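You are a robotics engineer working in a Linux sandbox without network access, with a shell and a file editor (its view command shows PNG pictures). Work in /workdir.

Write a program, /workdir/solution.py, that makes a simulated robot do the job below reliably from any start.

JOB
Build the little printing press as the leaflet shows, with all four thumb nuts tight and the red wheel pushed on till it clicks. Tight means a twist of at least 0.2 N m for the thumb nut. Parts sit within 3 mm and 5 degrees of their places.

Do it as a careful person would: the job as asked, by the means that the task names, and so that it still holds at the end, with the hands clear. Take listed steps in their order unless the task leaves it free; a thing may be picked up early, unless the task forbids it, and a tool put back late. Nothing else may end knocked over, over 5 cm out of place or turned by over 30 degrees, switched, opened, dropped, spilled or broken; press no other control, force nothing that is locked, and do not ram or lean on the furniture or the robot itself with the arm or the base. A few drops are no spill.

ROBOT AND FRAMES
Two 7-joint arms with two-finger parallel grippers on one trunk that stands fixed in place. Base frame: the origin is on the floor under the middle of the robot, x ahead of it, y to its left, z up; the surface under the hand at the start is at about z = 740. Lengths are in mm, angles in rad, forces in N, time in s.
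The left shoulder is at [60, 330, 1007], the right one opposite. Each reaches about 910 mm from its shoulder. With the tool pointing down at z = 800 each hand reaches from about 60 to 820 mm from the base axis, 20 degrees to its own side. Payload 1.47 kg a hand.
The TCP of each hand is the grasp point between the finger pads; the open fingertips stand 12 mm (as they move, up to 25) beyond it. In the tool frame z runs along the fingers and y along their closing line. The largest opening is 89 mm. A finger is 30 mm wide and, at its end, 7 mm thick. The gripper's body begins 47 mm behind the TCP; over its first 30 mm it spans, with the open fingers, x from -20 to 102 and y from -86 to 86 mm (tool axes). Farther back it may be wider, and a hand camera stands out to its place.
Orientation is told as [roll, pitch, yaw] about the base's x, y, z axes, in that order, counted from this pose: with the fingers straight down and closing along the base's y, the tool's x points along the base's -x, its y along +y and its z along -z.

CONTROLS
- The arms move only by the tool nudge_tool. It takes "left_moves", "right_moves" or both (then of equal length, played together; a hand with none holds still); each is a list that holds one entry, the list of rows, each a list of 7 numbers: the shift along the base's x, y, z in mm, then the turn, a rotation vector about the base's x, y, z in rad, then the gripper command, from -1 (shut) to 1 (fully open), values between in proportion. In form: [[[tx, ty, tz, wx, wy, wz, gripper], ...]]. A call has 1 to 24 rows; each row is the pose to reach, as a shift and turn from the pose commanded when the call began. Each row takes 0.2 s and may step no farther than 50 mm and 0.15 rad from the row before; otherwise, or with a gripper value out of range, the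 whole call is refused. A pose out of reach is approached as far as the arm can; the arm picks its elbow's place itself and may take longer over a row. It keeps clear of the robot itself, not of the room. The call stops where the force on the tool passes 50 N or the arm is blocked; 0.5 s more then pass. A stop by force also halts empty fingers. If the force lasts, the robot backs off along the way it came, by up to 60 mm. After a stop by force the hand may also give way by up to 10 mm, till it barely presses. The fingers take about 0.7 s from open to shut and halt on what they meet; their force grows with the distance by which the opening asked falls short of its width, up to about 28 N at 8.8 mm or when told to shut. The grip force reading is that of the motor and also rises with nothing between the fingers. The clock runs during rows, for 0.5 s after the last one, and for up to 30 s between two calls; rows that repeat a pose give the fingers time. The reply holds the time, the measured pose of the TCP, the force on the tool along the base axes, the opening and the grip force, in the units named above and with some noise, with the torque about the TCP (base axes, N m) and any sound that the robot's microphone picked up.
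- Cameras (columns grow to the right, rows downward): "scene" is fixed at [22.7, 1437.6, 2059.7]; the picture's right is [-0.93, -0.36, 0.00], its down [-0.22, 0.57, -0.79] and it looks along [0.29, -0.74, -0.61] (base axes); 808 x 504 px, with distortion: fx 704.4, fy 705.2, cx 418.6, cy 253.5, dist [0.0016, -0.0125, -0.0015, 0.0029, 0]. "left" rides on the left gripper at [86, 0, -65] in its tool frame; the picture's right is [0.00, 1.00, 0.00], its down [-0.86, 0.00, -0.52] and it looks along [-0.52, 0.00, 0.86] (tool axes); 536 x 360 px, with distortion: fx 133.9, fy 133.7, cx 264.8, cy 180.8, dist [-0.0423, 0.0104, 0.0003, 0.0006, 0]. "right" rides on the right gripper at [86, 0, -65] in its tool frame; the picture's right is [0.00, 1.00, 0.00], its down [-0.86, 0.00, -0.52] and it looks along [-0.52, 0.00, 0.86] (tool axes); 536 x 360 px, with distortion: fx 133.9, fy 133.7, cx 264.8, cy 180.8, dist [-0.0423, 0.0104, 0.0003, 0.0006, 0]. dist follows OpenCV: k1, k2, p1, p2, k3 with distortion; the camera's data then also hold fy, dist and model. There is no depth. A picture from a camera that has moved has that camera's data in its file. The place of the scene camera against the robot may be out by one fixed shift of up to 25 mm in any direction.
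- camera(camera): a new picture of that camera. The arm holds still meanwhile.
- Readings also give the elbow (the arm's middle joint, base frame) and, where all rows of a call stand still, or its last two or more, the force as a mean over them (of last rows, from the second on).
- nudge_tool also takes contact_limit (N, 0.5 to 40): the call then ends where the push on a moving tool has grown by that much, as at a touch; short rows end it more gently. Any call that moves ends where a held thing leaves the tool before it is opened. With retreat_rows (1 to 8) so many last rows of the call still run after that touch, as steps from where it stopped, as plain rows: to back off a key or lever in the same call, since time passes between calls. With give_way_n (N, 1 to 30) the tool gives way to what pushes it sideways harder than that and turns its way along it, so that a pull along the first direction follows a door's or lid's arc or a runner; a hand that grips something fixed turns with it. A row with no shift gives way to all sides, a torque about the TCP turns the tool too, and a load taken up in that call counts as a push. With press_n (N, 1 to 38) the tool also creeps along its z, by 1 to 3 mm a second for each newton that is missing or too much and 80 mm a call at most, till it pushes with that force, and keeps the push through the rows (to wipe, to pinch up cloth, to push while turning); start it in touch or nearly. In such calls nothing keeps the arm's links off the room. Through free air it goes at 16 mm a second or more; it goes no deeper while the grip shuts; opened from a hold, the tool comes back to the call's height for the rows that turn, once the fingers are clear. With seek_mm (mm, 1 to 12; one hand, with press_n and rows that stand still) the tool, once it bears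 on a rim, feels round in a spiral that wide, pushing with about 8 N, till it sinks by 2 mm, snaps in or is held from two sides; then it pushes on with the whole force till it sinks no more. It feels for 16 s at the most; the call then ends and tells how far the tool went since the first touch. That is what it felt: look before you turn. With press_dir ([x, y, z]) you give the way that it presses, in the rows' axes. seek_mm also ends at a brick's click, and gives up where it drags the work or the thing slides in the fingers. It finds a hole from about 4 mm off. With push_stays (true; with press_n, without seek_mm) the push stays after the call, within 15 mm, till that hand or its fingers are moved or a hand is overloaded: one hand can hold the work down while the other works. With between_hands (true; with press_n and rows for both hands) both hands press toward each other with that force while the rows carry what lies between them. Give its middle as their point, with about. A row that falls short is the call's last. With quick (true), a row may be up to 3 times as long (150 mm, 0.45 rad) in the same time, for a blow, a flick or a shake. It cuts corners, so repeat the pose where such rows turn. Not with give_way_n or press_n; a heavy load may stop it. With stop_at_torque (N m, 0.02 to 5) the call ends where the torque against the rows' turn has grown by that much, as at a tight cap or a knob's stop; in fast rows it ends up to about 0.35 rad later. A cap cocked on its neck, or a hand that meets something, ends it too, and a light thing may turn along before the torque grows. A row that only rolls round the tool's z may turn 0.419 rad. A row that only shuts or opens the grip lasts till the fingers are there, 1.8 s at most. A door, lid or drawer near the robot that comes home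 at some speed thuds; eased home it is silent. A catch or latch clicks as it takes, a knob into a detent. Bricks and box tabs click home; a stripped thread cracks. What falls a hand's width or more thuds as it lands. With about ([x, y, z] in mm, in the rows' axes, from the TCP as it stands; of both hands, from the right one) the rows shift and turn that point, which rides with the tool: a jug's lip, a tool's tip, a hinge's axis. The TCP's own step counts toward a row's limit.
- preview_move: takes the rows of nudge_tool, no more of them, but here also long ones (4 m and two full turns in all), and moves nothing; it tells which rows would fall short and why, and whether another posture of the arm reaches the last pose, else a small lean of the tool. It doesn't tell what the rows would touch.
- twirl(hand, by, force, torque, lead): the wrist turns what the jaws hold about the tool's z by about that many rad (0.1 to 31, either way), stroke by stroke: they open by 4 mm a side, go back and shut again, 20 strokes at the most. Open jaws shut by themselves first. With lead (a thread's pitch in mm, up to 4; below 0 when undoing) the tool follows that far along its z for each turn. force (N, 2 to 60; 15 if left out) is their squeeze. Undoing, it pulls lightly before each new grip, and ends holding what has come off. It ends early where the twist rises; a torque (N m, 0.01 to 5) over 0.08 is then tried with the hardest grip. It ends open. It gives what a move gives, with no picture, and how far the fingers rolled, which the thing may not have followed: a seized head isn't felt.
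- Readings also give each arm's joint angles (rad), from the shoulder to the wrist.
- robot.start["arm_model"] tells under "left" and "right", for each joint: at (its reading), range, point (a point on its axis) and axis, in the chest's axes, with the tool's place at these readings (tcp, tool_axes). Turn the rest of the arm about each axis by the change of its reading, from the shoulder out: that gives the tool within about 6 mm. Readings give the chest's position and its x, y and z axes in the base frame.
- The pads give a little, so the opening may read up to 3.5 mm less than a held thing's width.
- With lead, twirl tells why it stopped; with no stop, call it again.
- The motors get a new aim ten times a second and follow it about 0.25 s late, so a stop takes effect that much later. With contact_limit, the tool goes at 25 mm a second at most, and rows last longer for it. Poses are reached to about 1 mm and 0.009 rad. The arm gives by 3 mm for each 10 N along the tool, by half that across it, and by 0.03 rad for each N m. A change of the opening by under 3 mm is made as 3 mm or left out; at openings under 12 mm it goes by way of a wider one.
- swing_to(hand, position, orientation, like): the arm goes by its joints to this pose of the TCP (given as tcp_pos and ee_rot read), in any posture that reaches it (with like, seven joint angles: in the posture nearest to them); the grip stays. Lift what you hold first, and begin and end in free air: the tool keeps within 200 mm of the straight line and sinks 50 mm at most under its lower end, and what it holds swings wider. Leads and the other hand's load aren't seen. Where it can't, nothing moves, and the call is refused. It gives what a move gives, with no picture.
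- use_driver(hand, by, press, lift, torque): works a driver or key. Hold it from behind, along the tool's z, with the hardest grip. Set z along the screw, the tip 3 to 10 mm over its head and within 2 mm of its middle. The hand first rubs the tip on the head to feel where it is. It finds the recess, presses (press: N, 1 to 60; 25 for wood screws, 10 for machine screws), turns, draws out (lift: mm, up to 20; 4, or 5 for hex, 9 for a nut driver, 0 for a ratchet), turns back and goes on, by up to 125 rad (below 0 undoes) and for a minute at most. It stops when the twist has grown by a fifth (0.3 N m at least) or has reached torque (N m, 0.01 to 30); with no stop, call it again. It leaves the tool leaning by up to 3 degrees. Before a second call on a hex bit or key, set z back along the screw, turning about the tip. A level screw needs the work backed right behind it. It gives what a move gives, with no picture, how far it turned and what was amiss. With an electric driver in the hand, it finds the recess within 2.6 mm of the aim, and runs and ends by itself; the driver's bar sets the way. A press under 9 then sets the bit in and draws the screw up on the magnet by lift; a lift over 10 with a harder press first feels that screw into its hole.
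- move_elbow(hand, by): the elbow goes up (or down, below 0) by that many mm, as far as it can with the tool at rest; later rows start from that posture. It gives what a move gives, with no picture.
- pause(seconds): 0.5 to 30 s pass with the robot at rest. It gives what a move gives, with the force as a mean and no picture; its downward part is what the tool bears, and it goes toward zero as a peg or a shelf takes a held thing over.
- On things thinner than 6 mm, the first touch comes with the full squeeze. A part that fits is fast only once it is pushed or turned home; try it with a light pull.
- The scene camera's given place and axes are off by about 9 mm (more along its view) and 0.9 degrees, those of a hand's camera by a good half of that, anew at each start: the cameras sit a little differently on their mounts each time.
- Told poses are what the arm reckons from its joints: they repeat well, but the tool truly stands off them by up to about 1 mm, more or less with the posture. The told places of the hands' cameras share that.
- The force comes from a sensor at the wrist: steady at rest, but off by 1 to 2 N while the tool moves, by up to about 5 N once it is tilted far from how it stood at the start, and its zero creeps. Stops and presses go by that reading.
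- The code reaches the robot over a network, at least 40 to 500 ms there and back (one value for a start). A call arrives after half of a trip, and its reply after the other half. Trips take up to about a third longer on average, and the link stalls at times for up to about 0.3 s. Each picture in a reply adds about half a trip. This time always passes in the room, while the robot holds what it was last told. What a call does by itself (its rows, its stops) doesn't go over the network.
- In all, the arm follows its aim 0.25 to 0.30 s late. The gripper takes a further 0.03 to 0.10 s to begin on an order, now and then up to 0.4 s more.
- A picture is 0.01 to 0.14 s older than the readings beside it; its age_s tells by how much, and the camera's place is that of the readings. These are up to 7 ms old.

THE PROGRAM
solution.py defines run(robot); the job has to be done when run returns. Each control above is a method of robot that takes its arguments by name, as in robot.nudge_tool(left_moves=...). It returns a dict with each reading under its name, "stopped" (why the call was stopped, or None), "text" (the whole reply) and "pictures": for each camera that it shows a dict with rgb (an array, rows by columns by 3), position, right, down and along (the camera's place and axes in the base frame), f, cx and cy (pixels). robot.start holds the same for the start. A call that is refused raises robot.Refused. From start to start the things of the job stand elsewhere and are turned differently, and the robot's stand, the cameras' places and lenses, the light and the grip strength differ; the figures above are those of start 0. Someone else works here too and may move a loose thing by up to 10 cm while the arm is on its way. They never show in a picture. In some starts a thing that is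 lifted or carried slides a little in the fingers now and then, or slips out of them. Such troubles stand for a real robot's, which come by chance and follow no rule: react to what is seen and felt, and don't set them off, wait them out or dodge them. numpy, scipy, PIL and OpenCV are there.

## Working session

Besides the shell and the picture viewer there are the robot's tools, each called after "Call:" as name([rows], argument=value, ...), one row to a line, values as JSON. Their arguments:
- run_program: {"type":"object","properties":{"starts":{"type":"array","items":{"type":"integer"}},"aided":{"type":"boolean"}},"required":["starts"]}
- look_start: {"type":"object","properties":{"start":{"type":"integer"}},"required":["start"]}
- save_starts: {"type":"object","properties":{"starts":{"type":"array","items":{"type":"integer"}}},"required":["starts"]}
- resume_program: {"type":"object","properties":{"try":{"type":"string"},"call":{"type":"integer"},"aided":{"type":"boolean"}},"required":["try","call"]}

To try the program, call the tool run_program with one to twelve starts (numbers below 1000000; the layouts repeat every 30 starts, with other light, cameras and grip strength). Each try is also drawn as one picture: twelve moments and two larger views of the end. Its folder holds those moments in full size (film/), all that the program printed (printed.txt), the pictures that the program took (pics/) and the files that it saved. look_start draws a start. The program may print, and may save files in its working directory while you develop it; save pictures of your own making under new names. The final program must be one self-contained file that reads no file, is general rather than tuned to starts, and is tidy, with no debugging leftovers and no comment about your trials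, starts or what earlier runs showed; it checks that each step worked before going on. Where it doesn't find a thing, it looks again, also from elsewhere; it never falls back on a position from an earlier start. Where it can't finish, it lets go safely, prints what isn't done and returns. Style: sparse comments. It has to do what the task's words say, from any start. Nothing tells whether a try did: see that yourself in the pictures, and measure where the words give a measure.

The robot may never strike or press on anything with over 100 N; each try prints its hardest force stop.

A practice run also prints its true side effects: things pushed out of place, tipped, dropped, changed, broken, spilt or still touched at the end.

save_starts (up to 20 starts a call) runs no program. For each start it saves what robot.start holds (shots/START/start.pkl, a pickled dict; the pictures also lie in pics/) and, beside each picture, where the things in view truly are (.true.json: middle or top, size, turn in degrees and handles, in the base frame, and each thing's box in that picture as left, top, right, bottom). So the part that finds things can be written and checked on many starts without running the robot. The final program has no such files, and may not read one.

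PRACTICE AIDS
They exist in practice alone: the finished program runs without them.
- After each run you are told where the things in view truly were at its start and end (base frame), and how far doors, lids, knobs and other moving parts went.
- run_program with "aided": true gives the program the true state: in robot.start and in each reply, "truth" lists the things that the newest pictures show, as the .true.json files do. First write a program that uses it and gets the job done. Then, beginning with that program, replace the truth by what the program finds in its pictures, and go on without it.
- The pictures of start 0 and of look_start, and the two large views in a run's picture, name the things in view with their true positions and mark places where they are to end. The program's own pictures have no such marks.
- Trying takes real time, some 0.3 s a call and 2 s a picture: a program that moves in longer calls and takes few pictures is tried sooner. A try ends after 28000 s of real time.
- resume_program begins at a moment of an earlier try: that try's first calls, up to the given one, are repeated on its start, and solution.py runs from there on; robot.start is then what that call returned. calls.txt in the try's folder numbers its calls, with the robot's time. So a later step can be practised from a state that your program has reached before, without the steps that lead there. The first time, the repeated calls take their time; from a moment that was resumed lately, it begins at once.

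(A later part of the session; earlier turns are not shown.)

```bash
cd /workdir; cut -c1-200 runs/030_start71/printed.txt | tail -40; cat dev/src/i_job.py
```

```text
# ---------------------------------------------------------------- handling parts

class Builder(Rig):
    def __init__(self, robot):
        super().__init__(robot)
        self.open = [(kind, seat) for kind in KINDS for seat in range(len(kind.seats))]

    def seat_pose(self, kind, seat, F=None):
        return (self.F if F is None else F) @ flat(*kind.seats[seat])

    def sources(self, things):
        return [Stop(arm, t, t.T, self.obstacles(t)) for t in things for arm in self.arms]

    def plan_mount(self, sources, seat):
        kind = sources[0].kind
        goal = shifted(self.seat_pose(kind, seat), kind.way * kind.short)
        obstacles = self.obstacles(*self.loose(kind))
        targets = {arm: Stop(arm, sources[0].thing, goal, obstacles, kind.rise, kind.way, kind.drop, False) for arm in self.arms}
        return best_plan([(source, targets[source.arm]) for source in sources]), targets

    def free_spots(self, thing, near):
        """Level places on the table with room all round for this part and the fingers, the nearest first."""
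        x, y = self.F[:2, 3]
        grid = table_grid(30.0, TABLE + 6, (310, x), (y - 480, y + 480)).reshape(-1, 3)
        room = np.min([S.distances(apply(inv(T), grid)) for S, T in self.obstacles(thing)], 0)
        room = np.minimum(room, grid[:, 0] - 270) - thing.solid.radius
        cost = np.linalg.norm(grid[:, :2] - near, axis=1) + 6 * np.maximum(70 - room, 0)
        return [grid[k] * (1, 1, 0) for k in np.argsort(cost) if room[k] > 15]

    def stands(self, thing, lies):
        """Free places for a part to lie in one of these ways."""
        kind = thing.kind
        for lie, spot in itertools.product(lies, self.free_spots(thing, vec(430, 0))[:12:6]):
            for quarter in range(4 if lie[2, 2] < 0.9 or kind.rest else 1 + kind.flips):
                yield flat(*spot, quarter * np.pi / 2) @ kind.lying(lie)

    def plan_shift(self, sources, targets):
        """A plan to lay a part down for a better grasp: upright, else nearer to it, else handier, else toppling."""
        thing, kind = sources[0].thing, sources[0].kind
        obstacles, R = self.obstacles(thing), kind.toppled(thing.T)[:3, :3]
        tipped = R[2, 2] < 0.9

        def move(stops, poses, test=lambda T: True):
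            for T in poses:
                plan = best_plan([(s, Stop(s.arm, thing, T, obstacles, 24, drop=10 * tipped)) for s in stops], 150)
                if plan and test(T):
                    return plan

        def at(T):
            return [Stop(arm, thing, T, obstacles) for arm in self.arms]

        def mountable(T):
            return not targets or best_plan([(s, targets[s.arm]) for s in at(T)])

        slots = [T for owner, T in self.slots
                 if owner is kind and kind.rest is RACK and clearance([(kind.solid, T)], self.solids(), 4) > 3]
        plan = move(sources, [*slots, *self.stands(thing, kind.lies[:1])], mountable)
        if plan or not tipped:
            return plan
        better = sorted((lie for lie in kind.lies if lie[2, 2] > R[2, 2] + 0.5), key=lambda lie: -lie[2, 2])
        tilts = [R @ rot(axis * 0.8) for axis in (EY, -EY, EX, -EX)]
        return move(sources, self.stands(thing, better[1:])) \
            or move(sources, self.stands(thing, [R]), lambda T: mountable(T) or move(at(T), self.stands(thing, better))) \
            or move(sources, self.stands(thing, [lie for lie in tilts if lie[2, 2] > R[2, 2] + 0.15]))

    def sight_loose(self, thing, view, reach, turn):
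        """Finds a loose part anew, near where it should lie."""
        kind, S, others = thing.kind, thing.solid, self.solids(thing)
        rough = locate(S, turned(S, thing.T, np.radians(range(-turn, turn + 1, 12))), [view], [view.uncovered(others)], reach)
        find = max((Find(kind, T, [view], others, 0.3) for T in (thing.T, rough)), key=lambda find: find.score)
        if find.pixels < 60:
            return
        if find.score < 0.5 or find.support < 0.12:
            self.forget(thing, True)
            raise Trouble(f"the {kind.name} is not where it was")
        unmoved, support, _ = settle(S, thing.T, [view], [0.6, 0.6, 0.5, 0.003, 0.003, 0.02], (3, 2, 1.5, 1.5), others)
        thing.T = unmoved if support > 0.88 * find.support else kind.like(find.T, thing.T)

    def take(self, plan, lift=28):
        """Looks at the part from close by, pinches it and lifts it."""
        arm, thing = plan.arm, plan.thing
        kind, grasp = thing.kind, plan.turn @ plan.hold
        if thing.seat is None:
            planned = thing.T @ grasp
            self.sight_loose(thing, self.view_of(thing, arm, over(kind, planned, HOVER), plan.gap), 16, 24)
            shift, turn = apart(thing.T @ grasp, planned)
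            if shift > 5 or turn > 0.12:
                raise Trouble(f"the {kind.name} lies otherwise")
        tool = thing.T @ grasp
        if self.busy is not arm or abs(arm.asked - plan.gap) > 2 or apart(arm.T, over(kind, tool, HOVER))[0] > 7:
            self.travel(arm, over(kind, tool, HOVER), plan.gap)
        if arm.creep(over(kind, tool, 30), tool, limit=6) < 3:
            arm.jaws(0)
        if arm.asked or abs(arm.gap - plan.width) > 2:
            arm.jaws(plan.gap)
            arm.line(over(kind, tool, HOVER))
            arm.shunned.append(tool)
            if thing.seat is None:
                self.forget(thing, True)
            raise Trouble(f"the {kind.name} was missed")
        thing.hold = shifted(inv(plan.hold), (inv(arm.T) @ tool)[:3, 3] * (1, 0, 1))
        arm.load, thing.width, thing.origin = thing, arm.gap, thing.T @ plan.turn
        self.clicked &= kind is not WHEEL
        if lift and not arm.line(shifted(arm.T, lift * EZ), pace=0.1, hold=0, contact_limit=17):
            arm.line(tool, pace=0.1)
            self.let_go(arm)
            raise Trouble(f"the {kind.name} is caught")

    def sight_load(self, arm, view):
        """Finds how the part sits between the fingers, where it may have sagged or swung."""
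        thing, camera = arm.load, inv(view.T) @ arm.T
        S, others, droop = thing.solid, self.solids(thing), 0.04 if thing.kind is BED else 0.004
        pivot = vec(0, 0, fingertip(thing.width) - 5)

        def fit(sag, sigma, reaches):
            def hold(x):
                sunk = shifted(thing.hold, -(sag + x[6]) * arm.T[2, :3])
                return nudged(sunk, x[:6], apply(inv(sunk), pivot))

            x, support, _ = align(S, [view], lambda x, k: camera @ hold(x), sigma, reaches, others)
            return support, hold(x)

        support, hold = fit(0, [1.2, 0.5, 0.5, droop, 0.012, 0.004, 0.4], (3, 2, 1.5, 1.5))
        for slack, swing, gain in ((1, 0.015, 0.07), (5, 0.15, 0.15)):
            if slack == 1 or support < 0.35:
                sigma = [slack, 0.5, 0.5 * slack, 3 * droop, swing, 0.01, 3]
                other = max((fit(sag, sigma, (9, 6, 4, 3, 2, 1.5)[2 * (slack == 1):]) for sag in (2, 7)), key=lambda f: f[0])
                moved = np.linalg.norm(apply(other[1], S.corners) - apply(hold, S.corners), axis=1).max()
                if other[0] > support + (gain if moved > 2 else 0.3):
                    support, hold = other
        thing.hold, thing.T = hold, arm.T @ hold
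        return support

    def sight_frame(self, view):
        """The frame as this picture shows it, which shares the picture's errors with the parts in it."""
        return settle(FRAME, self.F, [view], [1, 1, 0.7, 0.002, 0.002, 0.004], (3, 2, 1.5, 1.5), self.solids()[3:])[0]

    def feel_in(self, arm, tool, start, end):
        """Slides the load from `start` to `end` along its way; where it is held up, it is rubbed about till it drops in."""
        kind, way = arm.load.kind, arm.load.kind.way
        arm.send([shifted(tool, way * start)] * 3)
        idle, side, deepest = arm.force, np.zeros(3), np.inf

        def bearing():
            """The height, the place to the side at which the load would be free, and the push from the side."""
            offset, push = (arm.T - tool)[:3, 3], arm.force - idle
            push -= way * (push @ way)
            return offset @ way, offset - way * (offset @ way) + 0.15 * push, np.linalg.norm(push)

        for attempt in range(10):
            arm.creep(shifted(tool, side + way * end), limit=8 if deepest < kind.drop else 4, sprung=attempt > 0)
            height, free, push = bearing()
            if height < end + (3.2 if end < 0 else 1) or attempt > 3 and height < kind.drop - 8:
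                return shifted(tool, side)
            if height < deepest - 2.5:
                base, deepest, widths = free, height, [2, 3, 2.5, 4]
            if push > 2.5 and np.linalg.norm(free - side) > 0.3:
                arm.send([shifted(tool, free + way * (height + 2))] * 2, sprung=True)
                side = free
            elif widths:
                rub = [shifted(tool, base + d + way * (height - 1.5)) for d in widths.pop(0) * kind.rub]
                arm.send(rub, sprung=True, contact_limit=9)
                side = bearing()[1]
            else:
                break
        arm.line(shifted(tool, side + way * start), pace=0.25)
        raise Trouble(f"the {kind.name} does not go in")

    def set_in(self, plan, seat):
        """Brings the held part to its seat, slides it in and lets go."""
        arm, thing, kind, way = plan.arm, plan.thing, plan.thing.kind, plan.way
        for attempt in range(3):
            self.travel(arm, shifted(plan.goal, way * plan.rise) @ inv(thing.hold))
            view = self.look(arm)
            self.sight_load(arm, view)
            goal = self.sight_frame(view) @ inv(self.F) @ plan.goal
            tool = goal @ inv(thing.hold)
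            if apart(tool, plan.goal @ plan.hold)[0] > 12 or arm.follow(arm.q, [shifted(tool, way * plan.rise)]) is None \
                    or clearance([(gripper(round(thing.width + 7))[0], shifted(tool, way * plan.drop))], self.obstacles(thing), 1) < 0:
                raise Trouble(f"the {kind.name} has slid in the fingers")
            arm.line(shifted(tool, way * plan.rise))
            try:
                if kind is BED:
                    tilted = nudged(tool, np.r_[0, 0, 0, 0.04 * goal[:3, 0] * -1], thing.hold[:3, 3])
                    arm.line(shifted(tilted, way * plan.rise))
                    tool = shifted(tool, (self.feel_in(arm, tilted, plan.rise, 5) - tilted)[:3, 3])
                    if arm.creep(shifted(tool, -1.5 * way), limit=6) > 3:
                        arm.line(shifted(tilted, way * 5), shifted(tilted, way * plan.rise), pace=0.25)
                        raise Trouble("the bed does not go down")
                    # A slight wag lets the far end drop between the walls.
                    arm.send([nudged(arm.T, np.r_[0, 0, 0, a * EZ], np.zeros(3)) for a in np.repeat([0.013, -0.013, 0], 3)])
                else:
                    tool = self.feel_in(arm, tool, plan.rise, plan.drop or -1.5)
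                break
            except Trouble:
                arm.check_load()
                if attempt == 2:
                    arm.shunned.append(tool)
                    raise
        self.let_go(arm, way)
        thing.T, thing.seat = goal if kind is NUT else plan.goal, seat

    def let_go(self, arm, way=EZ):
        width = arm.load.width
        arm.jaws(width + 9)
        clear = arm.T @ flat(0, 0, -18)
        arm.line(clear, tool_pose(arm.raised(stance(shifted(clear, 25 * way)), 0)), pace=0.2, hold=2, contact_limit=15)

    def set_down(self, arm, T, drop=0):
        """Lays the held part down, or lets it go just above the table; unless it stands firmly, it has to be found anew."""
        thing = arm.load
        self.travel(arm, shifted(T, 24 * EZ) @ inv(thing.hold))
        self.sight_load(arm, self.look(arm))
        tool = T @ inv(thing.hold)
        if apart(tool, arm.T)[1] > 0.25:
            tool = shifted(arm.T, -24 * EZ)
        arm.line(shifted(tool, 20 * EZ))
        arm.creep(shifted(tool, (drop or -4) * EZ))
        T = arm.T @ thing.hold
        thing.T, thing.seat = rested(thing.kind, thing.kind.toppled(T)), None
        self.let_go(arm)
        if drop or T[2, 2] < 0.97:
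            self.forget(thing)

    def put_back(self, arm):
        """Lays the held part where it was taken from, else on a free spot, else on whatever is under it."""
        thing = arm.load
        hand, obstacles = gripper(round(thing.width + 8))[0], self.obstacles(thing)
        lying = thing.kind.lying(thing.kind.toppled(arm.T @ thing.hold)[:3, :3])
        spots = self.free_spots(thing, arm.T[:2, 3])[:24:6]
        for T in [thing.origin] + [shifted(lying, spot + h * EZ) for h in (0, 8, 16) for spot in spots]:
            tool = T @ inv(thing.hold)
            above = shifted(tool, 24 * EZ)
            if clearance([(hand, tool)], obstacles, 1) > 0 and (T is thing.origin or arm.reaches([above, tool], obstacles)) \
                    and all(apart(above, failed)[0] > 5 for failed in arm.shunned):
                return self.set_down(arm, T)
        arm.creep(shifted(arm.T, (TABLE - arm.T[2, 3]) * EZ))
        thing.T = arm.T @ thing.hold
        self.forget(thing)
        self.let_go(arm)

    def plan_push(self, thing, point, gap):
        """An arm and a tool pose with the fingertips' foremost edge at this point of a seated part."""
        way, hand, options = thing.kind.way, gripper(round(gap))[0], []
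        swings = (0,) if gap else (0, 0.35, -0.35)
        for arm, lean, swing, sign in itertools.product(self.arms, np.radians(range(-65, 66, 5)), swings, (0, np.pi)):
            R = rot(EZ * swing) @ rot(EY * lean) @ DOWN @ rot(EZ * sign)
            tool = pose(point - R @ vec(-15 * np.sign(way @ R[:, 0]), 0, fingertip(gap)), R)
            if lean and R[:, 2] @ way < -0.7 and arm.stretch(tool) < REACH - 4:
                inward = R[:2, 0] @ unit(arm.shoulder[:2] - point[:2])
                cost = abs(lean) + abs(swing) + 0.3 * (arm is not self.busy) + 3 * max(inward - 0.7, 0)
                options.append((cost + arm.aversion(tool[None])[0], arm, tool))
        for _, arm, tool in sorted(options, key=lambda option: option[0]):
            if clearance([(hand, tool)], self.obstacles(thing), 3) > 1 \
                    and clearance([(hand, shifted(tool, (4 + thing.kind.short) * way))], self.obstacles(), 3) > 1.5 \
                    and arm.reaches([shifted(tool, 25 * way), shifted(tool, -5 * way)], self.obstacles()):
                return arm, tool
        raise Stuck(f"the {thing.kind.name} can't be pushed home")

    def push_home(self, thing):
        """Pushes a white bearing down with the shut fingers, or the wheel's rim with the open ones till it clicks."""
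        kind, way = thing.kind, thing.kind.way
        home, gap = self.seat_pose(kind, thing.seat), OPEN if kind is WHEEL else 0
        arm, tool = self.plan_push(thing, apply(home, kind.knob), gap)
        self.travel(arm, shifted(tool, 25 * way), gap)
        idle = arm.force
        arm.creep(shifted(tool, -2 * way), limit=5)
< truncated lines 270-339 >
... sources:
            source.cost[GUIDE.penalties[source.grasps] < ROUGH] = np.inf
        plan, stroke, ends = self.plan_rake(thing, sources, (nearer, -nearer))
        if plan is None:
            return False
        arm, stick, source = plan.arm, plan.thing, plan.source
        source.cost[source.grasps != plan.grasp] = np.inf
        self.take(plan)
        for _ in range(10):
            self.travel(arm, shifted(plan.goal, 40 * EZ) @ inv(stick.hold))
            self.sight_load(arm, self.look(arm))
            tool = plan.goal @ inv(stick.hold)
            if apart(tool, plan.goal @ plan.hold)[1] > 0.15:
                raise Trouble("the roller has swung in the fingers")
            arm.line(shifted(tool, 38 * EZ))
            if arm.creep(tool) < 3:
                arm.creep(shifted(tool, stroke), limit=6)
                thing.T = shifted(thing.T, 0.6 * (arm.T - tool)[:3, 3] * (1, 1, 0))
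            clear = shifted(arm.T, -0.3 * (arm.T - tool)[:3, 3] * (1, 1, 0))
            arm.line(clear, shifted(clear, 40 * EZ), pace=0.3, hold=2)
            view = self.view_of(thing, arm, arm.T)
            stick.T = arm.T @ stick.hold
            self.sight_loose(thing, view, 30, 84)
            stick.T = stick.origin
            if graspable(self.arms, thing, self.obstacles(thing)):
                break
            plan, stroke, ends = self.plan_rake(thing, [source], ends)
            if plan is None:
                break
        self.put_back(arm)
        return True

    def plan_drag(self, thing):
        """A plan to slide a part along the table, and its stroke: the one that ends in the most room, if the hand can."""
        obstacles, options = self.obstacles(thing), []
        outward = unit((thing.middle - self.F[:3, 3]) * (1, 1, 0))

        def room(stroke):
            return clearance([(thing.solid, shifted(thing.T, stroke))], obstacles, 60, 0)

        here = room(0 * EX)
        for way, length in itertools.product(map(level, range(0, 360, 15)), (40, 80)):
            rooms = [room(way * d) for d in range(20, length + 1, 20)]
            gain = rooms[-1] - here + length * (0.2 * way @ outward - 0.1 * way[0] - 0.03)
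            if here < 45 and min(rooms) > min(here, 2) - 1 and gain > 1 and thing.middle[0] + length * way[0] > 310:
                options.append((gain, way * length))
        for _, stroke in sorted(options, key=lambda option: -option[0]):
            part, goal = lump(thing, unit(stroke)), shifted(thing.T, stroke)
            plan = best_plan([(Stop(arm, part, part.T, obstacles), Stop(arm, part, goal, obstacles, 20)) for arm in self.arms], 60)
            if plan:
                return plan, stroke
        return None, None

    def drag(self, thing):
        """Slides a part that can't be gripped properly into the open."""
        plan, stroke = self.plan_drag(thing)
        if plan is None:
            return False
        arm, kind, tool, gap = plan.arm, plan.thing.kind, thing.T @ plan.hold, plan.gap * (plan.width > 0)
        self.travel(arm, over(kind, tool, HOVER), gap)
        if arm.creep(over(kind, tool, 30), tool, limit=6) < 4:
            arm.jaws(0)
            arm.creep(shifted(tool, stroke + EZ), limit=10)
            thing.T = shifted(thing.T, (arm.T - tool)[:3, 3] * (1, 1, 0))
            arm.jaws(gap)
        arm.shunned.append(tool)
        arm.line(tool_pose(arm.raised(stance(over(kind, arm.T, 30)), 0)), pace=0.2, contact_limit=15)
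        self.forget(thing)
        self.follow_up()
        return True

    def make_room(self, thing):
        """Moves a loose part away that keeps the fingers from this one."""
        gaps = {t: t.solid.distances(apply(inv(t.T), thing.middle[None]))[0] for t in self.things if t.seat is None}
        near = [t for t in sorted(gaps, key=gaps.get) if t is not thing and gaps[t] < 80 + thing.solid.radius]
        for k, other in enumerate(near):
            if graspable(self.arms, thing, self.obstacles(thing, *near[:k + 1])) and self.shift([other]):
                return True
        return False

    def behind(self, thing):
        x, y, _ = apply(inv(self.F), thing.middle)
        return 72 < x < 200 and abs(y) < 125

    def free(self, parts):
        """Does something to get one of these parts within reach; False if nothing can be done."""
        return any(map(self.make_room, parts)) or any(map(self.rake, filter(self.behind, parts))) or any(map(self.drag, parts))

    def shut_in(self, thing):
        """Whether the press, as it grows, will keep the hand from a small part."""
        built = [(kind.solid, self.seat_pose(kind, seat)) for kind, seat in self.open if KINDS.index(kind) <= KINDS.index(thing.kind)]
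        return self.behind(thing) or not graspable(self.arms, thing, self.obstacles(*self.things) + built)

    def clear_site(self):
        """Fetches small parts from behind and beside the frame, while there is still room for the hand."""
        for _ in range(14):
            parts = [t for t in self.things if not t.kind.rest and self.shut_in(t)]
            parts.sort(key=lambda t: -abs(t.middle[1] - self.F[1, 3]))
            if not (self.shift(parts) or self.free(parts)):
                return

    def mount(self, kind, seat):
        """Brings a part of this kind to this seat."""
        for _ in range(5):
            if not self.loose(kind):
                self.search([kind])
            parts = self.loose(kind)
            if not parts:
                raise Stuck(f"no {kind.name} was found")
            plan, targets = self.plan_mount(self.sources(parts), seat)
            if plan:
                self.take(plan)
                self.set_in(plan, seat)
                return plan.thing
            if not (self.shift(parts, targets) or self.free(parts)):
                break
        for thing in self.loose(kind):
            self.forget(thing, True)
        raise Trouble(f"no {kind.name} can be taken")

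    def overlook(self, point):
        """A picture of a point of the press from above."""
        x, y, _ = point
        for arm in sorted(self.arms, key=lambda a: abs(y - a.shoulder[1]) - 200 * (a is self.busy)):
            for view in self.tour(arm, [(x - 50, y, 935, 0, 0, 0.6 * arm.side), (x, y, 935, 0, -0.2, 1.57 * arm.side)]):
                return view
        raise Trouble("the press can't be looked at")

    def gauge(self, thing, view, shifts, sigma):
        """How far a part is off its seat, how well its outline is met there, and how well its colour."""
        seen = self.sight_frame(view) @ inv(self.F)
        others = [(S, seen @ T) for S, T in self.solids(thing)]
        fits = [settle(thing.solid, shifted(seen @ thing.T, d), [view], sigma, (4, 3, 2, 1.5), others) for d in shifts]
        T, support, _ = max(fits, key=lambda fit: fit[1] + 0.08 * (fit is fits[0]))
        return (T - seen @ thing.T)[:3, 3], support, likeness(thing.solid, T, [view], others)[0]

    def confirm(self, thing):
        """Checks that a part is in its seat, or on the way in if it still has to be pushed."""
        kind, view = thing.kind, self.look(self.busy)
        slack = 0 if kind.knob is None else kind.drop
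        for last in (False, True):
            if last or likeness(thing.solid, thing.T, [view], self.solids(thing))[1] > 150:
                shifts = [kind.way * h for h in range(0, slack + 13, 6)]
                off, support, colour = self.gauge(thing, view, shifts, [1, 1, 1, 0.02, 0.02, 0.02] + 2 * np.r_[abs(kind.way), 0, 0, 0])
                present = support + 0.1 * colour > 0.2
                if present and off @ kind.way < slack + 5:
                    return
            view = None if last else self.overlook(thing.middle)
        thing.T, thing.seat = shifted(thing.T, off), None
        if not present:
            self.forget(thing)
        raise Trouble(f"the {kind.name} is not in its seat")

    # ------------------------------------------------------------ nuts and bed

    def plan_stroke(self, nut):
        """The arm and the tool poses for the longest turn of this nut, as upright as may be."""
        obstacles, options = self.obstacles(nut), []
        home = self.seat_pose(NUT, nut.seat)[:3, 3]
        for lean in (0, 0.14, -0.14, 0.28, -0.28, 0.42, -0.42):
            R = rot(EY * lean) @ DOWN
            hold = pose(EZ * (3.5 + 12 * abs(lean)) - R[:, 2] * fingertip(24.8), R)
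            tools = np.array([flat(*home, -a) @ hold for a in np.arange(45) * STEP])
            free = np.array([clearance([(gripper(32)[0], T)], obstacles, 3) > 1 for T in tools])
            for arm in self.arms:
                inward = np.sum(tools[:, :2, 0] * unit(arm.shoulder[:2] - tools[:, :2, 3]), 1)
                good = np.tile(free & (arm.stretch(tools) < REACH - 4) & (inward < 0.8), 2)
                for k in np.nonzero(good[:45])[0]:
                    run = np.arange(k, k + np.argmin(np.r_[good[k:k + 19], False])) % 45
                    cost = 8 * abs(lean) - len(run) + inward[run].max() + 2 * (arm is not self.busy) + 8 * arm.aversion(tools[k:k + 1])[0]
                    options.append((cost, arm, tools[run]))
            if lean <= 0 and options and min(option[0] for option in options) < 8 * abs(lean) - 17.5:
                break
        for _, arm, tools in sorted(options, key=lambda option: option[0])[:30]:
            if len(tools) > 5 and arm.reaches([shifted(tools[0], 28 * EZ), *tools], obstacles):
                heights = np.arange(len(tools))[::-1] * PITCH / 45
                return arm, [shifted(T, (nut.T[:3, 3] - home) * (1, 1, 0) + h * EZ) for T, h in zip(tools, heights)]
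        raise Stuck("a thumb nut is out of reach")

    def tighten(self, nut):
        """Runs the nut down its stud, stroke by stroke, and on till it takes a firm twist."""
        arm, stroke = self.plan_stroke(nut)
        axis, turned_by = nut.T[:3, 3], 0.0

        def twisted():
            return arm.get("ft_torque")[2] + np.cross(arm.T[:3, 3] - axis, arm.force)[2] / 1000

        def leave():
            arm.jaws(33)
            arm.line(shifted(arm.T, 30 * EZ), hold=2)

        self.travel(arm, shifted(stroke[0], 28 * EZ), 33)
        if arm.creep(stroke[0], limit=6) > 2.5:
            arm.shunned.append(stroke[0])
            leave()
            raise Trouble("the fingers don't get down to the thumb nut")
        idle = twisted()
        arm.jaws(0)
        while turned_by < 11 * 2 * np.pi and abs(arm.gap - 24.3) < 2.5:
            if not arm.send(stroke[1:], sprung=True, stop_at_torque=0.12):
                twists = []
                while len(twists) < 12 and apart(arm.aim, stroke[-1])[1] > 0.05:
                    arm.send([nudged(arm.aim, vec(0, 0, 0, 0, 0, -0.05), apply(inv(arm.aim), axis))] * 3, sprung=True)
                    twists.append(twisted() - idle)
                    if twists[-1] > 0.3 or len(twists) == 12 and np.median(twists[-5:]) > 0.22:
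                        leave()
                        nut.T = shifted(nut.T, -EZ * NUT.short)
                        return
            angle = apart(arm.aim, stroke[0])[1]
            back = stroke[min(int(angle / STEP), len(stroke) - 1)::-1] + stroke[:1] * 2
            arm.send([arm.aim] + back, [33] * len(back) + [0], sprung=True)
            turned_by += angle
        # A nut that has not taken the thread comes off with a light pull.
        if arm.gap > 20 and arm.creep(shifted(arm.T, 22 * EZ), limit=6) < 4:
            nut.hold, nut.width, nut.seat, arm.load = inv(stroke[0]) @ nut.T, arm.gap, None, nut
        else:
            leave()
        raise Trouble("the thumb nut does not get tight")

    def slide(self, thing, by, limit):
        """Pinches a seated part and slides it along, at most till it bears on something."""
        plan = best_plan([(source, source) for source in self.sources([thing])])
        if plan is None:
            raise Trouble(f"the {thing.kind.name} can't be got at")
        arm = plan.arm
        self.take(plan, 0)
        start = arm.T
        for _ in range(4):
            left = by + 0.3 * EZ - (arm.T - start)[:3, 3]
            if left @ unit(by) < 0.4:
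                break
            if not arm.line(shifted(arm.T, left), pace=0.025, hold=2, contact_limit=limit):
                arm.send([shifted(arm.T, -0.5 * unit(by))] * 3)
                break
        thing.T = shifted(thing.T, (arm.T - start)[:3, 3] * (1, 1, 0))
        self.let_go(arm)

    def centre_bed(self):
        """Rolls the bed to the middle of the press, if it has run off."""
        bed = self.seated(BED, 0)
        for _ in range(4):
            shifts = [EY * d for d in (0, 7, -7, 14, -14, 21, -21, 28, -28)]
            off, _, _ = self.gauge(bed, self.overlook(bed.middle + 30 * EX), shifts, [0.5, 6, 0.5, 0.003, 0.003, 0.003])
            bed.T = shifted(bed.T, EY * off[1])
            back = EY * (self.F - bed.T)[1, 3]
            if abs(back[1]) < 1.5:
                return
            self.slide(bed, back, 20)
        raise Trouble("the bed does not stay in the middle")

    # ------------------------------------------------------------ the whole job

    def persist(self, step, *arguments):
        """Tries a step till it works."""
        for _ in range(20):
            try:
                self.recover()
                return step(*arguments)
            except Trouble as trouble:
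                reason = str(trouble)
        raise Stuck(reason)

    def seated(self, kind, seat):
        return next((t for t in self.things if t.kind is kind and t.seat == seat), None)

    def fit(self, kind, seat):
        if kind is WHITE and not self.seated(kind, seat):
            # The top roller has to stand aside for the bearing to pass.
            self.slide(self.seated(TOP, 0), -7 * np.sign(kind.seats[seat][0]) * self.F[:3, 0], 10)
        thing = self.seated(kind, seat) or self.mount(kind, seat)
        self.confirm(thing)
        if kind is BED:
            self.centre_bed()
        elif kind is NUT:
            self.tighten(thing)
        elif kind.knob is not None:
            self.push_home(thing)

    def finish(self):
        """Centres the bed, which the wheel may have moved, and makes sure that the wheel has stayed on."""
        self.centre_bed()
        if not self.clicked:
            self.fit(WHEEL, 0)
            self.centre_bed()

    def build(self):
        self.persist(self.survey)
        self.persist(self.search, KINDS)
        self.persist(self.clear_site)
        while self.open:
            self.persist(self.fit, *self.open[0])
            self.open.pop(0)
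        self.persist(self.finish)


def run(robot):
    builder = Builder(robot)
    try:
        builder.build()
    except Stuck as reason:
        print(f"Not finished: {reason}.")
        print("Not done:", ", ".join(f"{kind.name} {seat + 1}" for kind, seat in builder.open) or "the last check of bed and wheel")
    try:
        builder.persist(builder.park)
    except Stuck:
        print("The hands could not be cleared away.")
```

```bash
cd /workdir/dev; cat src/d_arm.py src/g_plan.py
```

```text
# ---------------------------------------------------------------- arms

class Trouble(Exception):
    """A step did not go as planned."""


class Stuck(Exception):
    """The job can't go on."""


def stance(T):
    """A tool pose as position, lean (a level rotation vector) and yaw."""
    axis = np.cross(-EZ, T[:3, 2])
    lean = unit(axis) * np.arctan2(np.linalg.norm(axis), -T[2, 2])
    return np.r_[T[:3, 3], lean[:2], heading(rot(-lean) @ T[:3, :3] @ DOWN)]


def tool_pose(s):
    return pose(s[:3], rot((s[3], s[4], 0)) @ rot(EZ * s[5]) @ DOWN)


def alike(tools, T, angle):
    """How nearly these tool poses are turned like T, from 0 to 1."""
    return np.exp(-(np.abs(tools[:, :3, :3] - T[:3, :3]).max((1, 2)) / angle) ** 2)


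def spread(way, pace):
    """Poses along straight legs between stances, each leg eased in and out."""
    poses = []
    for a, b in zip(way, way[1:]):
        d = b - a
        size = max(np.linalg.norm(d[:3]) / 48, (np.linalg.norm(d[3:5]) + abs(d[5])) / 0.145) / pace
        if size > 1e-3:
            steps = np.ones(int(size) + 2 if size > 0.3 else 1)
            steps[[0, -1]] = 0.5
            poses += [tool_pose(a + d * s) for s in np.cumsum(steps) / steps.sum()]
    return poses


class Arm:
    def __init__(self, rig, hand):
        self.rig, self.hand = rig, hand
        model, chest = rig.reading["arm_model"][hand], vec(*rig.reading["chest position"])
        self.zero, self.limits = np.array(model["at"]), np.array(model["range"])
        self.pivots, self.axes = np.array(model["point"]) + chest, unit(np.array(model["axis"]))
        self.tool = pose(np.array(model["tcp"]) + chest, np.array(model["tool_axes"]).T)
        self.shoulder = self.pivots[0]
        self.side = np.sign(self.shoulder[1])
        self.aim, self.asked, self.load, self.mount, self.shunned = self.T, OPEN, None, np.eye(4), []

    def get(self, name):
        return np.array(self.rig.reading[f"{self.hand}_{name}"], float)

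    @property
    def T(self):
        return pose(self.get("tcp_pos"), Rotation.from_euler("xyz", self.get("ee_rot")).as_matrix() @ DOWN)

    @property
    def q(self):
        return self.get("joint angles")

    @property
    def gap(self):
        return float(np.clip(self.get("finger_gap"), 0, OPEN))

    @property
    def force(self):
        return self.get("force")

    def chain(self, q):
        R, t, axes, pivots = np.eye(3), np.zeros(3), [], []
        for axis, pivot, angle in zip(self.axes, self.pivots, q - self.zero):
            axes.append(R @ axis)
            pivots.append(R @ pivot + t)
            turn = rot(axis * angle)
            t, R = t + R @ (pivot - turn @ pivot), R @ turn
        return pose(t, R) @ self.tool, np.array(axes), np.array(pivots)

    def stretch(self, T):
        """How far the wrist would be from the shoulder."""
        back = T[..., :3, 3] - 246.8 * T[..., :3, 2] - self.shoulder
        along = np.sum(back * T[..., :3, 2], -1)
        return np.hypot(along, np.sqrt(np.maximum(np.sum(back ** 2, -1) - along ** 2, 0)) - 76)

    def spans(self, tools):
        """Which of these tool poses are neither too far nor, as the hand rises from them, too near."""
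        stretches = [self.stretch(shifted(tools, h * EZ)) for h in (0, 60, 120, 180)]
        return (stretches[0] <= REACH) & (np.min(stretches, 0) > 222)

    def aversion(self, tools):
        """A cost for tool poses like those at which something has failed."""
        return sum((0.6 * alike(tools, T, 0.4) * (np.linalg.norm(tools[:, :2, 3] - T[:2, 3], axis=1) < 60)
                    for T in self.shunned), np.zeros(len(tools)))

    def solve(self, q, T, free=1.0):
        """The least joint motion that brings the tool to T, as the robot would make it."""
        scale = vec(1e-3, 1e-3, 1e-3, 0.3, 0.3, 0.3)
        for _ in range(10):
            now, axes, pivots = self.chain(q)
            error = np.r_[T[:3, 3] - now[:3, 3], cv2.Rodrigues(T[:3, :3] @ now[:3, :3].T)[0][:, 0]] * scale
            if np.abs(error).max() < 5e-4:
                return q, np.linspace(pivots[4], pivots[3], 10)
            J = np.vstack([np.cross(axes, now[:3, 3] - pivots).T, axes.T]) * scale[:, None] * free
            q = q + J.T @ np.linalg.solve(J @ J.T + 1e-5 * np.eye(6), error)
        return q, None

    def follow(self, q, poses, obstacles=()):
        """The joint angles after these poses, or None if the arm can't follow them."""
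        low, high = np.minimum(self.limits[:, 0] + 0.07, self.q - 0.1), np.maximum(self.limits[:, 1] - 0.07, self.q + 0.1)
        for T in poses:
            q, forearm = self.solve(q, T)
            if forearm is None or np.any(q < low) or np.any(q > high) \
                    or not 250 < np.linalg.norm(forearm[0] - self.shoulder) < REACH + 3:
                return None
            lowest = forearm[:, 2].min() - TABLE
            if lowest < 80 or lowest < 300 and any(B.distance(apply(inv(TB), forearm), 80) < 70 for B, TB in obstacles):
                return None
        return q

    def upright(self, T, obstacles=()):
        """Joint angles for this pose with the elbow on top, or None."""
        s = stance(T)
        q = vec(np.arctan2(s[1] - self.shoulder[1], s[0] - self.shoulder[0]), 0.2, 0, 1.6, 0, 1.0, 0)
        seed, axes, _ = self.chain(q)
        q[6] = np.sign(axes[6, 2]) * wrap(s[5] - stance(seed)[5])
        a = stance(self.chain(q)[0])
        s[5] = a[5] + wrap(s[5] - a[5])
        for share in (0.35, 0.7, 1.0):
            q, _ = self.solve(q, tool_pose(a + (s - a) * share), vec(1, 1, 0, 1, 1, 1, 1))
        q[6] = wrap(q[6])
        return self.follow(q, [T], obstacles)

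    def reaches(self, poses, obstacles=()):
        """Whether the arm can stand at the first of these poses and go on through the others."""
        q = self.upright(poses[0], obstacles)
        end = None if q is None else self.follow(q, poses[1:], obstacles)
        return end is not None and max(abs(q[6]), abs(end[6])) < 2.85

    def raised(self, s, height):
        s = np.r_[s[:2], max(height, s[2]), s[3:]]
        for _ in range(40):
            if self.stretch(tool_pose(s)) <= REACH:
                break
            s[:2] -= 5 * unit(s[:2] - self.shoulder[:2])
        return s

    def climb(self, s, height):
        """Stances from s up to this height, as straight up as the arm's reach allows."""
        way = [self.raised(s, h) for h in np.linspace(s[2], height, 9)]
        straight = sum(np.all(w[:2] == s[:2]) for w in way)
        return [s] + [way[k] for k in sorted({max(straight - 1, 0), min(straight + 2, 8), 8})]

    def route(self, here, q, goal, room, obstacles):
        """Poses that lead to `goal` with `room` to spare, and the joints there."""
        a, b = stance(here), stance(goal)
        turn = wrap(b[5] - a[5])
        ends = [(here[:3, 3], min(room(here), 3.5) - 1.5), (goal[:3, 3], np.clip(room(goal), 1, 3.5) - 1.5)]
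        yaws = (a[5] + turn, a[5] + turn - np.copysign(2 * np.pi, turn))
        for (margin, slope), b[5] in itertools.product([(12, 0.3), (5, 0.05)], yaws):
            for rise in (None, 0, 30, 60, 100, 150, 210):
                height = max(a[2], b[2]) + (rise or 0)
                way = [a, b] if rise is None else self.climb(a, height) + self.climb(b, height)[::-1]
                if all(room(T) >= min([margin] + [r + slope * max(0, np.linalg.norm(T[:2, 3] - p[:2]) - 8) for p, r in ends])
                       for T in spread(way, margin / 36)):
                    poses = spread(way, min(margin / 12, 0.7 if self.load else 1.0))
                    after = self.follow(q, poses, obstacles)
                    if after is not None:
                        return poses, after
                    if rise:
                        break
        return None

    def drive(self, poses, room):
        """Follows a route, slowly and by touch where there is little room."""
        narrow = [room(T) < 8 for T in (self.T, *poses)]
        for slow, leg in itertools.groupby(range(len(poses)), lambda k: narrow[k] or narrow[k + 1]):
            if not self.send([poses[k] for k in leg], **({"contact_limit": 15} if slow else {})):
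                return False
        return True

    def send(self, poses, gaps=None, sprung=False, **mode):
        """Runs rows through these poses; False if they were cut short. A hand that is held up goes back.

        The rows count from where the tool is or, if it is `sprung` by what it bears on, from its last aim."""
        origin, done, idle = self.aim if sprung else self.T, 0, self.force
        gaps = np.broadcast_to(self.asked if gaps is None else gaps, len(poses))
        if poses and apart(origin, poses[0])[1] > 0.145:
            poses, gaps = [origin @ pose(R=rot(rotvec((inv(origin) @ poses[0])[:3, :3]) / 2)), *poses], [gaps[0], *gaps]
        while done < len(poses):
            count = sum(1 for _ in itertools.takewhile(lambda T: apart(T, origin)[1] < 2.6, poses[done:done + 24]))
            way = [origin, *poses[done:done + count]]
            reply = self.nudge(way, gaps[done:], **mode)
            origin, done = way[-1], done + count
            if reply["stopped"] or "out of reach" in reply["text"]:
                return False
            if apart(self.T, origin)[0] > 5 and np.linalg.norm(self.force) > np.linalg.norm(idle) + 12:
                self.nudge(way[::-1], [self.asked] * count)
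                self.shunned.append(origin)
                raise Trouble("the hand was held up")
        return True

    def nudge(self, way, gaps, **mode):
        rows = [np.r_[(T - way[0])[:3, 3], rotvec(T[:3, :3] @ way[0][:3, :3].T), np.clip(2 * gap / OPEN - 1, -1, 1)].tolist()
                for T, gap in zip(way[1:], gaps)]
        reply = self.rig.call("nudge_tool", **{f"{self.hand}_moves": [rows]}, **mode)
        self.aim, self.asked = self.T if reply["stopped"] else way[-1], float(gaps[len(rows) - 1])
        self.check_load()
        return reply

    def check_load(self):
        if self.load and abs(self.gap - self.load.width) > 3:
            raise Trouble(f"the {self.load.kind.name} slipped")

    def line(self, *goals, pace=0.6, hold=1, sprung=False, **mode):
        way = np.array([stance(T) for T in (self.aim if sprung else self.T, *goals)])
        way[:, 5] = np.unwrap(way[:, 5])
        return self.send(spread(way, pace) + [goals[-1]] * hold, sprung=sprung, **mode)

    def creep(self, *goals, limit=4, sprung=False):
        """Goes slowly through these poses till something is touched; tells how far it stays off the last."""
        self.line(*goals, pace=0.06, sprung=sprung, contact_limit=limit)
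        return apart(self.T, goals[-1])[0]

    def jaws(self, gap):
        self.load = None
        self.send([self.T], gap)

    def swing(self, T):
        """Goes to T by the joints, ending with the elbow on top; False if the robot finds no way."""
        try:
            self.rig.call("swing_to", hand=self.hand, position=T[:3, 3].tolist(), like=self.upright(T).tolist(),
                          orientation=Rotation.from_matrix(T[:3, :3] @ DOWN).as_euler("xyz").tolist())
        except Trouble:
            return False
        self.check_load()
        return True


# ---------------------------------------------------------------- choosing grasps

def over(kind, tool, height):
    """The tool on its way down to a part, which stays midway between the fingers; the wheel's rim needs a slanting way."""
    return shifted(tool, height * (-tool[:3, 2] if kind is WHEEL else unit(EZ - tool[2, 1] * tool[:3, 1])))


def blocked(tools, gap, obstacles):
    """Which of these tool poses put a corner of the hand into the table or an obstacle."""
    corners = gripper(round(gap))[0].corners
    corners = np.c_[corners, np.ones(len(corners))][corners[:, 2] > -115].T
    hit = (tools[:, 2] @ corners).min(1) < TABLE + 1.4
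    for B, TB in obstacles:
        if not hit.all() and np.linalg.norm(tools[0, :3, 3] - apply(TB, B.middle)) < B.radius + 230:
            free = np.nonzero(~hit)[0]
            Q = ((inv(TB) @ tools[free])[:, :3] @ corners).transpose(0, 2, 1)
            near = np.all((Q > B.low) & (Q < B.high), -1)
            hit[free[np.nonzero(near)[0][B.distances(Q[near]) < 1.4]]] = True
    return hit


class Stop:
    """All ways for one arm to stand at a part, to take it or to leave it; checked as they are asked for."""

    def __init__(self, arm, thing, T, obstacles, rise=None, way=EZ, drop=0, rough=True):
        self.arm, self.thing, self.obstacles, self.rise, self.way, self.drop = arm, thing, obstacles, rise, way, drop
        self.kind = kind = thing.kind
        self.parts = T @ kind.turns
        lean = np.arccos(np.clip(-kind.holds[:, :3, 2] @ self.parts[:, 2, :3].T, -1, 1))
        g, v = np.nonzero((lean < 1.15) & ((kind.penalties[:, None] < ROUGH) | rough))
        tools, lean = self.parts[v] @ kind.holds[g], lean[g, v]
        stretch = np.maximum(arm.stretch(tools), arm.stretch(shifted(tools, way * (rise or HOVER))))
        inward = np.sum(tools[:, :2, 0] * unit(arm.shoulder[:2] - tools[:, :2, 3]), -1)
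        cost = lean ** 2 + 0.3 * lean + 0.01 * np.maximum(stretch - REACH + 20, 0) + 2 * np.maximum(inward - 0.9, 0)
        cost += arm.aversion(tools)
        good = (stretch <= REACH) & arm.spans(tools)
        for width in set(kind.widths):
            i = good & (kind.widths[g] == width)
            good[i] = ~blocked(shifted(tools[i], way * drop), width + 9, obstacles)
        self.grasps, self.turns, self.tools, self.cost = g[good], v[good], tools[good], cost[good]
        self.checked, self.detail = np.zeros(len(self.cost), bool), np.zeros(len(self.cost))

    def least(self):
        """For each grasp, the cost of its cheapest way."""
        least = np.full(len(self.kind.holds), np.inf)
        np.minimum.at(least, self.grasps, self.cost)
        return least

    def cheapest(self, grasp):
        return np.where(self.grasps == grasp, self.cost, np.inf).argmin()

    def check(self, i):
        """Checks one way; like ways that aren't checked yet then count as less hopeful."""
        grasp, tool = self.grasps[i], self.tools[i]
        if not self.kind.fits(grasp):
            self.cost[self.grasps == grasp] = np.inf
            return 0
        extra, detail = (self.leaving if self.rise else self.taking)(tool, self.kind.widths[grasp])
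        same = ~self.checked & (np.abs(self.tools - tool).max((1, 2)) < 1e-3)
        self.cost[same] += extra
        self.checked[same], self.detail[same] = True, detail
        self.cost[~self.checked] += 0.002 + 0.3 * min(extra, 0.3) * alike(self.tools[~self.checked], tool, 0.2)
        return 1

    def room(self, gap, *tools):
        least = 5.0
        for T in tools:
            if least > 1.4:
                least = min(least, clearance([(gripper(round(gap))[0], T)], self.obstacles, 5))
        return least

    def taking(self, tool, width):
        room = self.room(width, tool, shifted(tool, 15 * EZ))
        hover = over(self.kind, tool, HOVER)
        for spare in (24, 16, 10) if room > 1.4 and self.arm.stretch(hover) < REACH else ():
            wide = self.room(width + spare, *(over(self.kind, tool, d) for d in (0, 20, 38, HOVER)))
            if wide > (3.5 if spare > 10 else 2):
                if self.arm.reaches([hover, tool], self.obstacles):
                    unseen = max(0.8 - showing(Thing(self.kind, self.parts[0]), hover, self.obstacles), 0)
                    return 0.01 * (24 - spare) + 0.04 * (10 - room - wide) + 0.6 * unseen, width + spare
                break
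        return np.inf, 0

    def leaving(self, seated, width):
        drops = [d for d in (0, 2, 4, 6, 8, 10, 12, 14, 16, 19, 22, 28, 36, 46, 56, 66) if d <= self.drop]
        if self.room(width + 9, shifted(seated, self.way * self.drop)) > 1.4:
            for drop in drops:
                tool = shifted(seated, self.way * drop)
                room = self.room(width + 9, tool, tool @ flat(0, 0, -18))
                if room > (2.4 if drop < self.drop else 1.4):
                    room = min(room, self.room(width, *(shifted(seated, self.way * h) for h in np.linspace(drop, self.rise, 3))))
                    if room > 1.4 and self.arm.reaches([shifted(seated, self.way * self.rise), tool], self.obstacles):
                        return 0.02 * drop + 0.04 * (5 - room), drop
        return np.inf, 0


class Plan:
    def __init__(self, source, target, i, j):
        self.source, self.arm, self.thing, self.grasp = source, source.arm, source.thing, source.grasps[i]
        self.hold, self.width = source.kind.holds[self.grasp], source.kind.widths[self.grasp]
        self.turn, self.gap = source.kind.turns[source.turns[i]], source.detail[i]
        self.goal, self.drop, self.rise, self.way = target.parts[target.turns[j]], target.detail[j], target.rise, target.way


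def graspable(arms, thing, obstacles):
    stops = [Stop(arm, thing, thing.T, obstacles) for arm in arms]
    return best_plan([(stop, stop) for stop in stops]) is not None


def lump(thing, way):
    """A stand-in for a part that is to slide this way: the fingers close round it anyhow, or push it, shut."""
    kind, P = copy.copy(thing.kind), apply(thing.T, thing.solid.corners)
    centre, spots, grasps = np.r_[thing.middle[:2], max(P[:, 2].min(), TABLE) + 8], [], []
    for close in map(level, range(0, 180, 15)):
        span = (P - centre) @ close
        if np.ptp(span) < 64:
            spots.append((centre + close * (span.max() + span.min()) / 2, close, np.ceil(np.ptp(span))))
    rear = centre - way * ((centre - P) @ way).max()
    spots += [(rear - 16 * way, way, 0), (rear - 30 * way, np.cross(EZ, way), 0)]
    for (spot, close, width), lean, aside in itertools.product(spots, np.radians(range(-60, 61, 10)), range(-16, 17, 4)):
        z = rot(close * lean) @ -EZ
        x = np.cross(close, z)
        tip = spot + aside * np.cross(close, EZ) + (15.3 * abs(x[2]) - 5) * EZ
        if abs((spot - tip) @ x) < 14 and (spot - tip) @ z < 1:
            penalty = (not width) + 0.04 * abs((spot - tip) @ x) + 0.05 * max((spot - tip) @ z + 4, 0)
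            grasps += [(pose(tip - fingertip(width) * z, np.c_[s * x, s * close, z]), width, penalty) for s in (1, -1)]
    holds, kind.widths, kind.penalties = map(np.array, zip(*grasps))
    kind.holds, kind.turns = inv(thing.T) @ holds, np.eye(4)[None]
    return Thing(kind, thing.T)


def best_plan(pairs, patience=600):
    """A cheap grasp that works at both stops of one of these pairs, or None."""
    least = {stop: stop.least() for pair in pairs for stop in pair}
    while patience > 0 and pairs:
        totals = np.array([least[a] + least[b] + a.kind.penalties for a, b in pairs])
        if not np.isfinite(totals.min()):
            break
        k, grasp = np.unravel_index(totals.argmin(), totals.shape)
        a, b = pairs[k]
        i, j = a.cheapest(grasp), b.cheapest(grasp)
        if a.checked[i] and b.checked[j]:
            return Plan(a, b, i, j)
        stop, i = (b, j) if a.checked[i] else (a, i)
        patience -= stop.check(i)
        least[stop] = stop.least()
    return None
```

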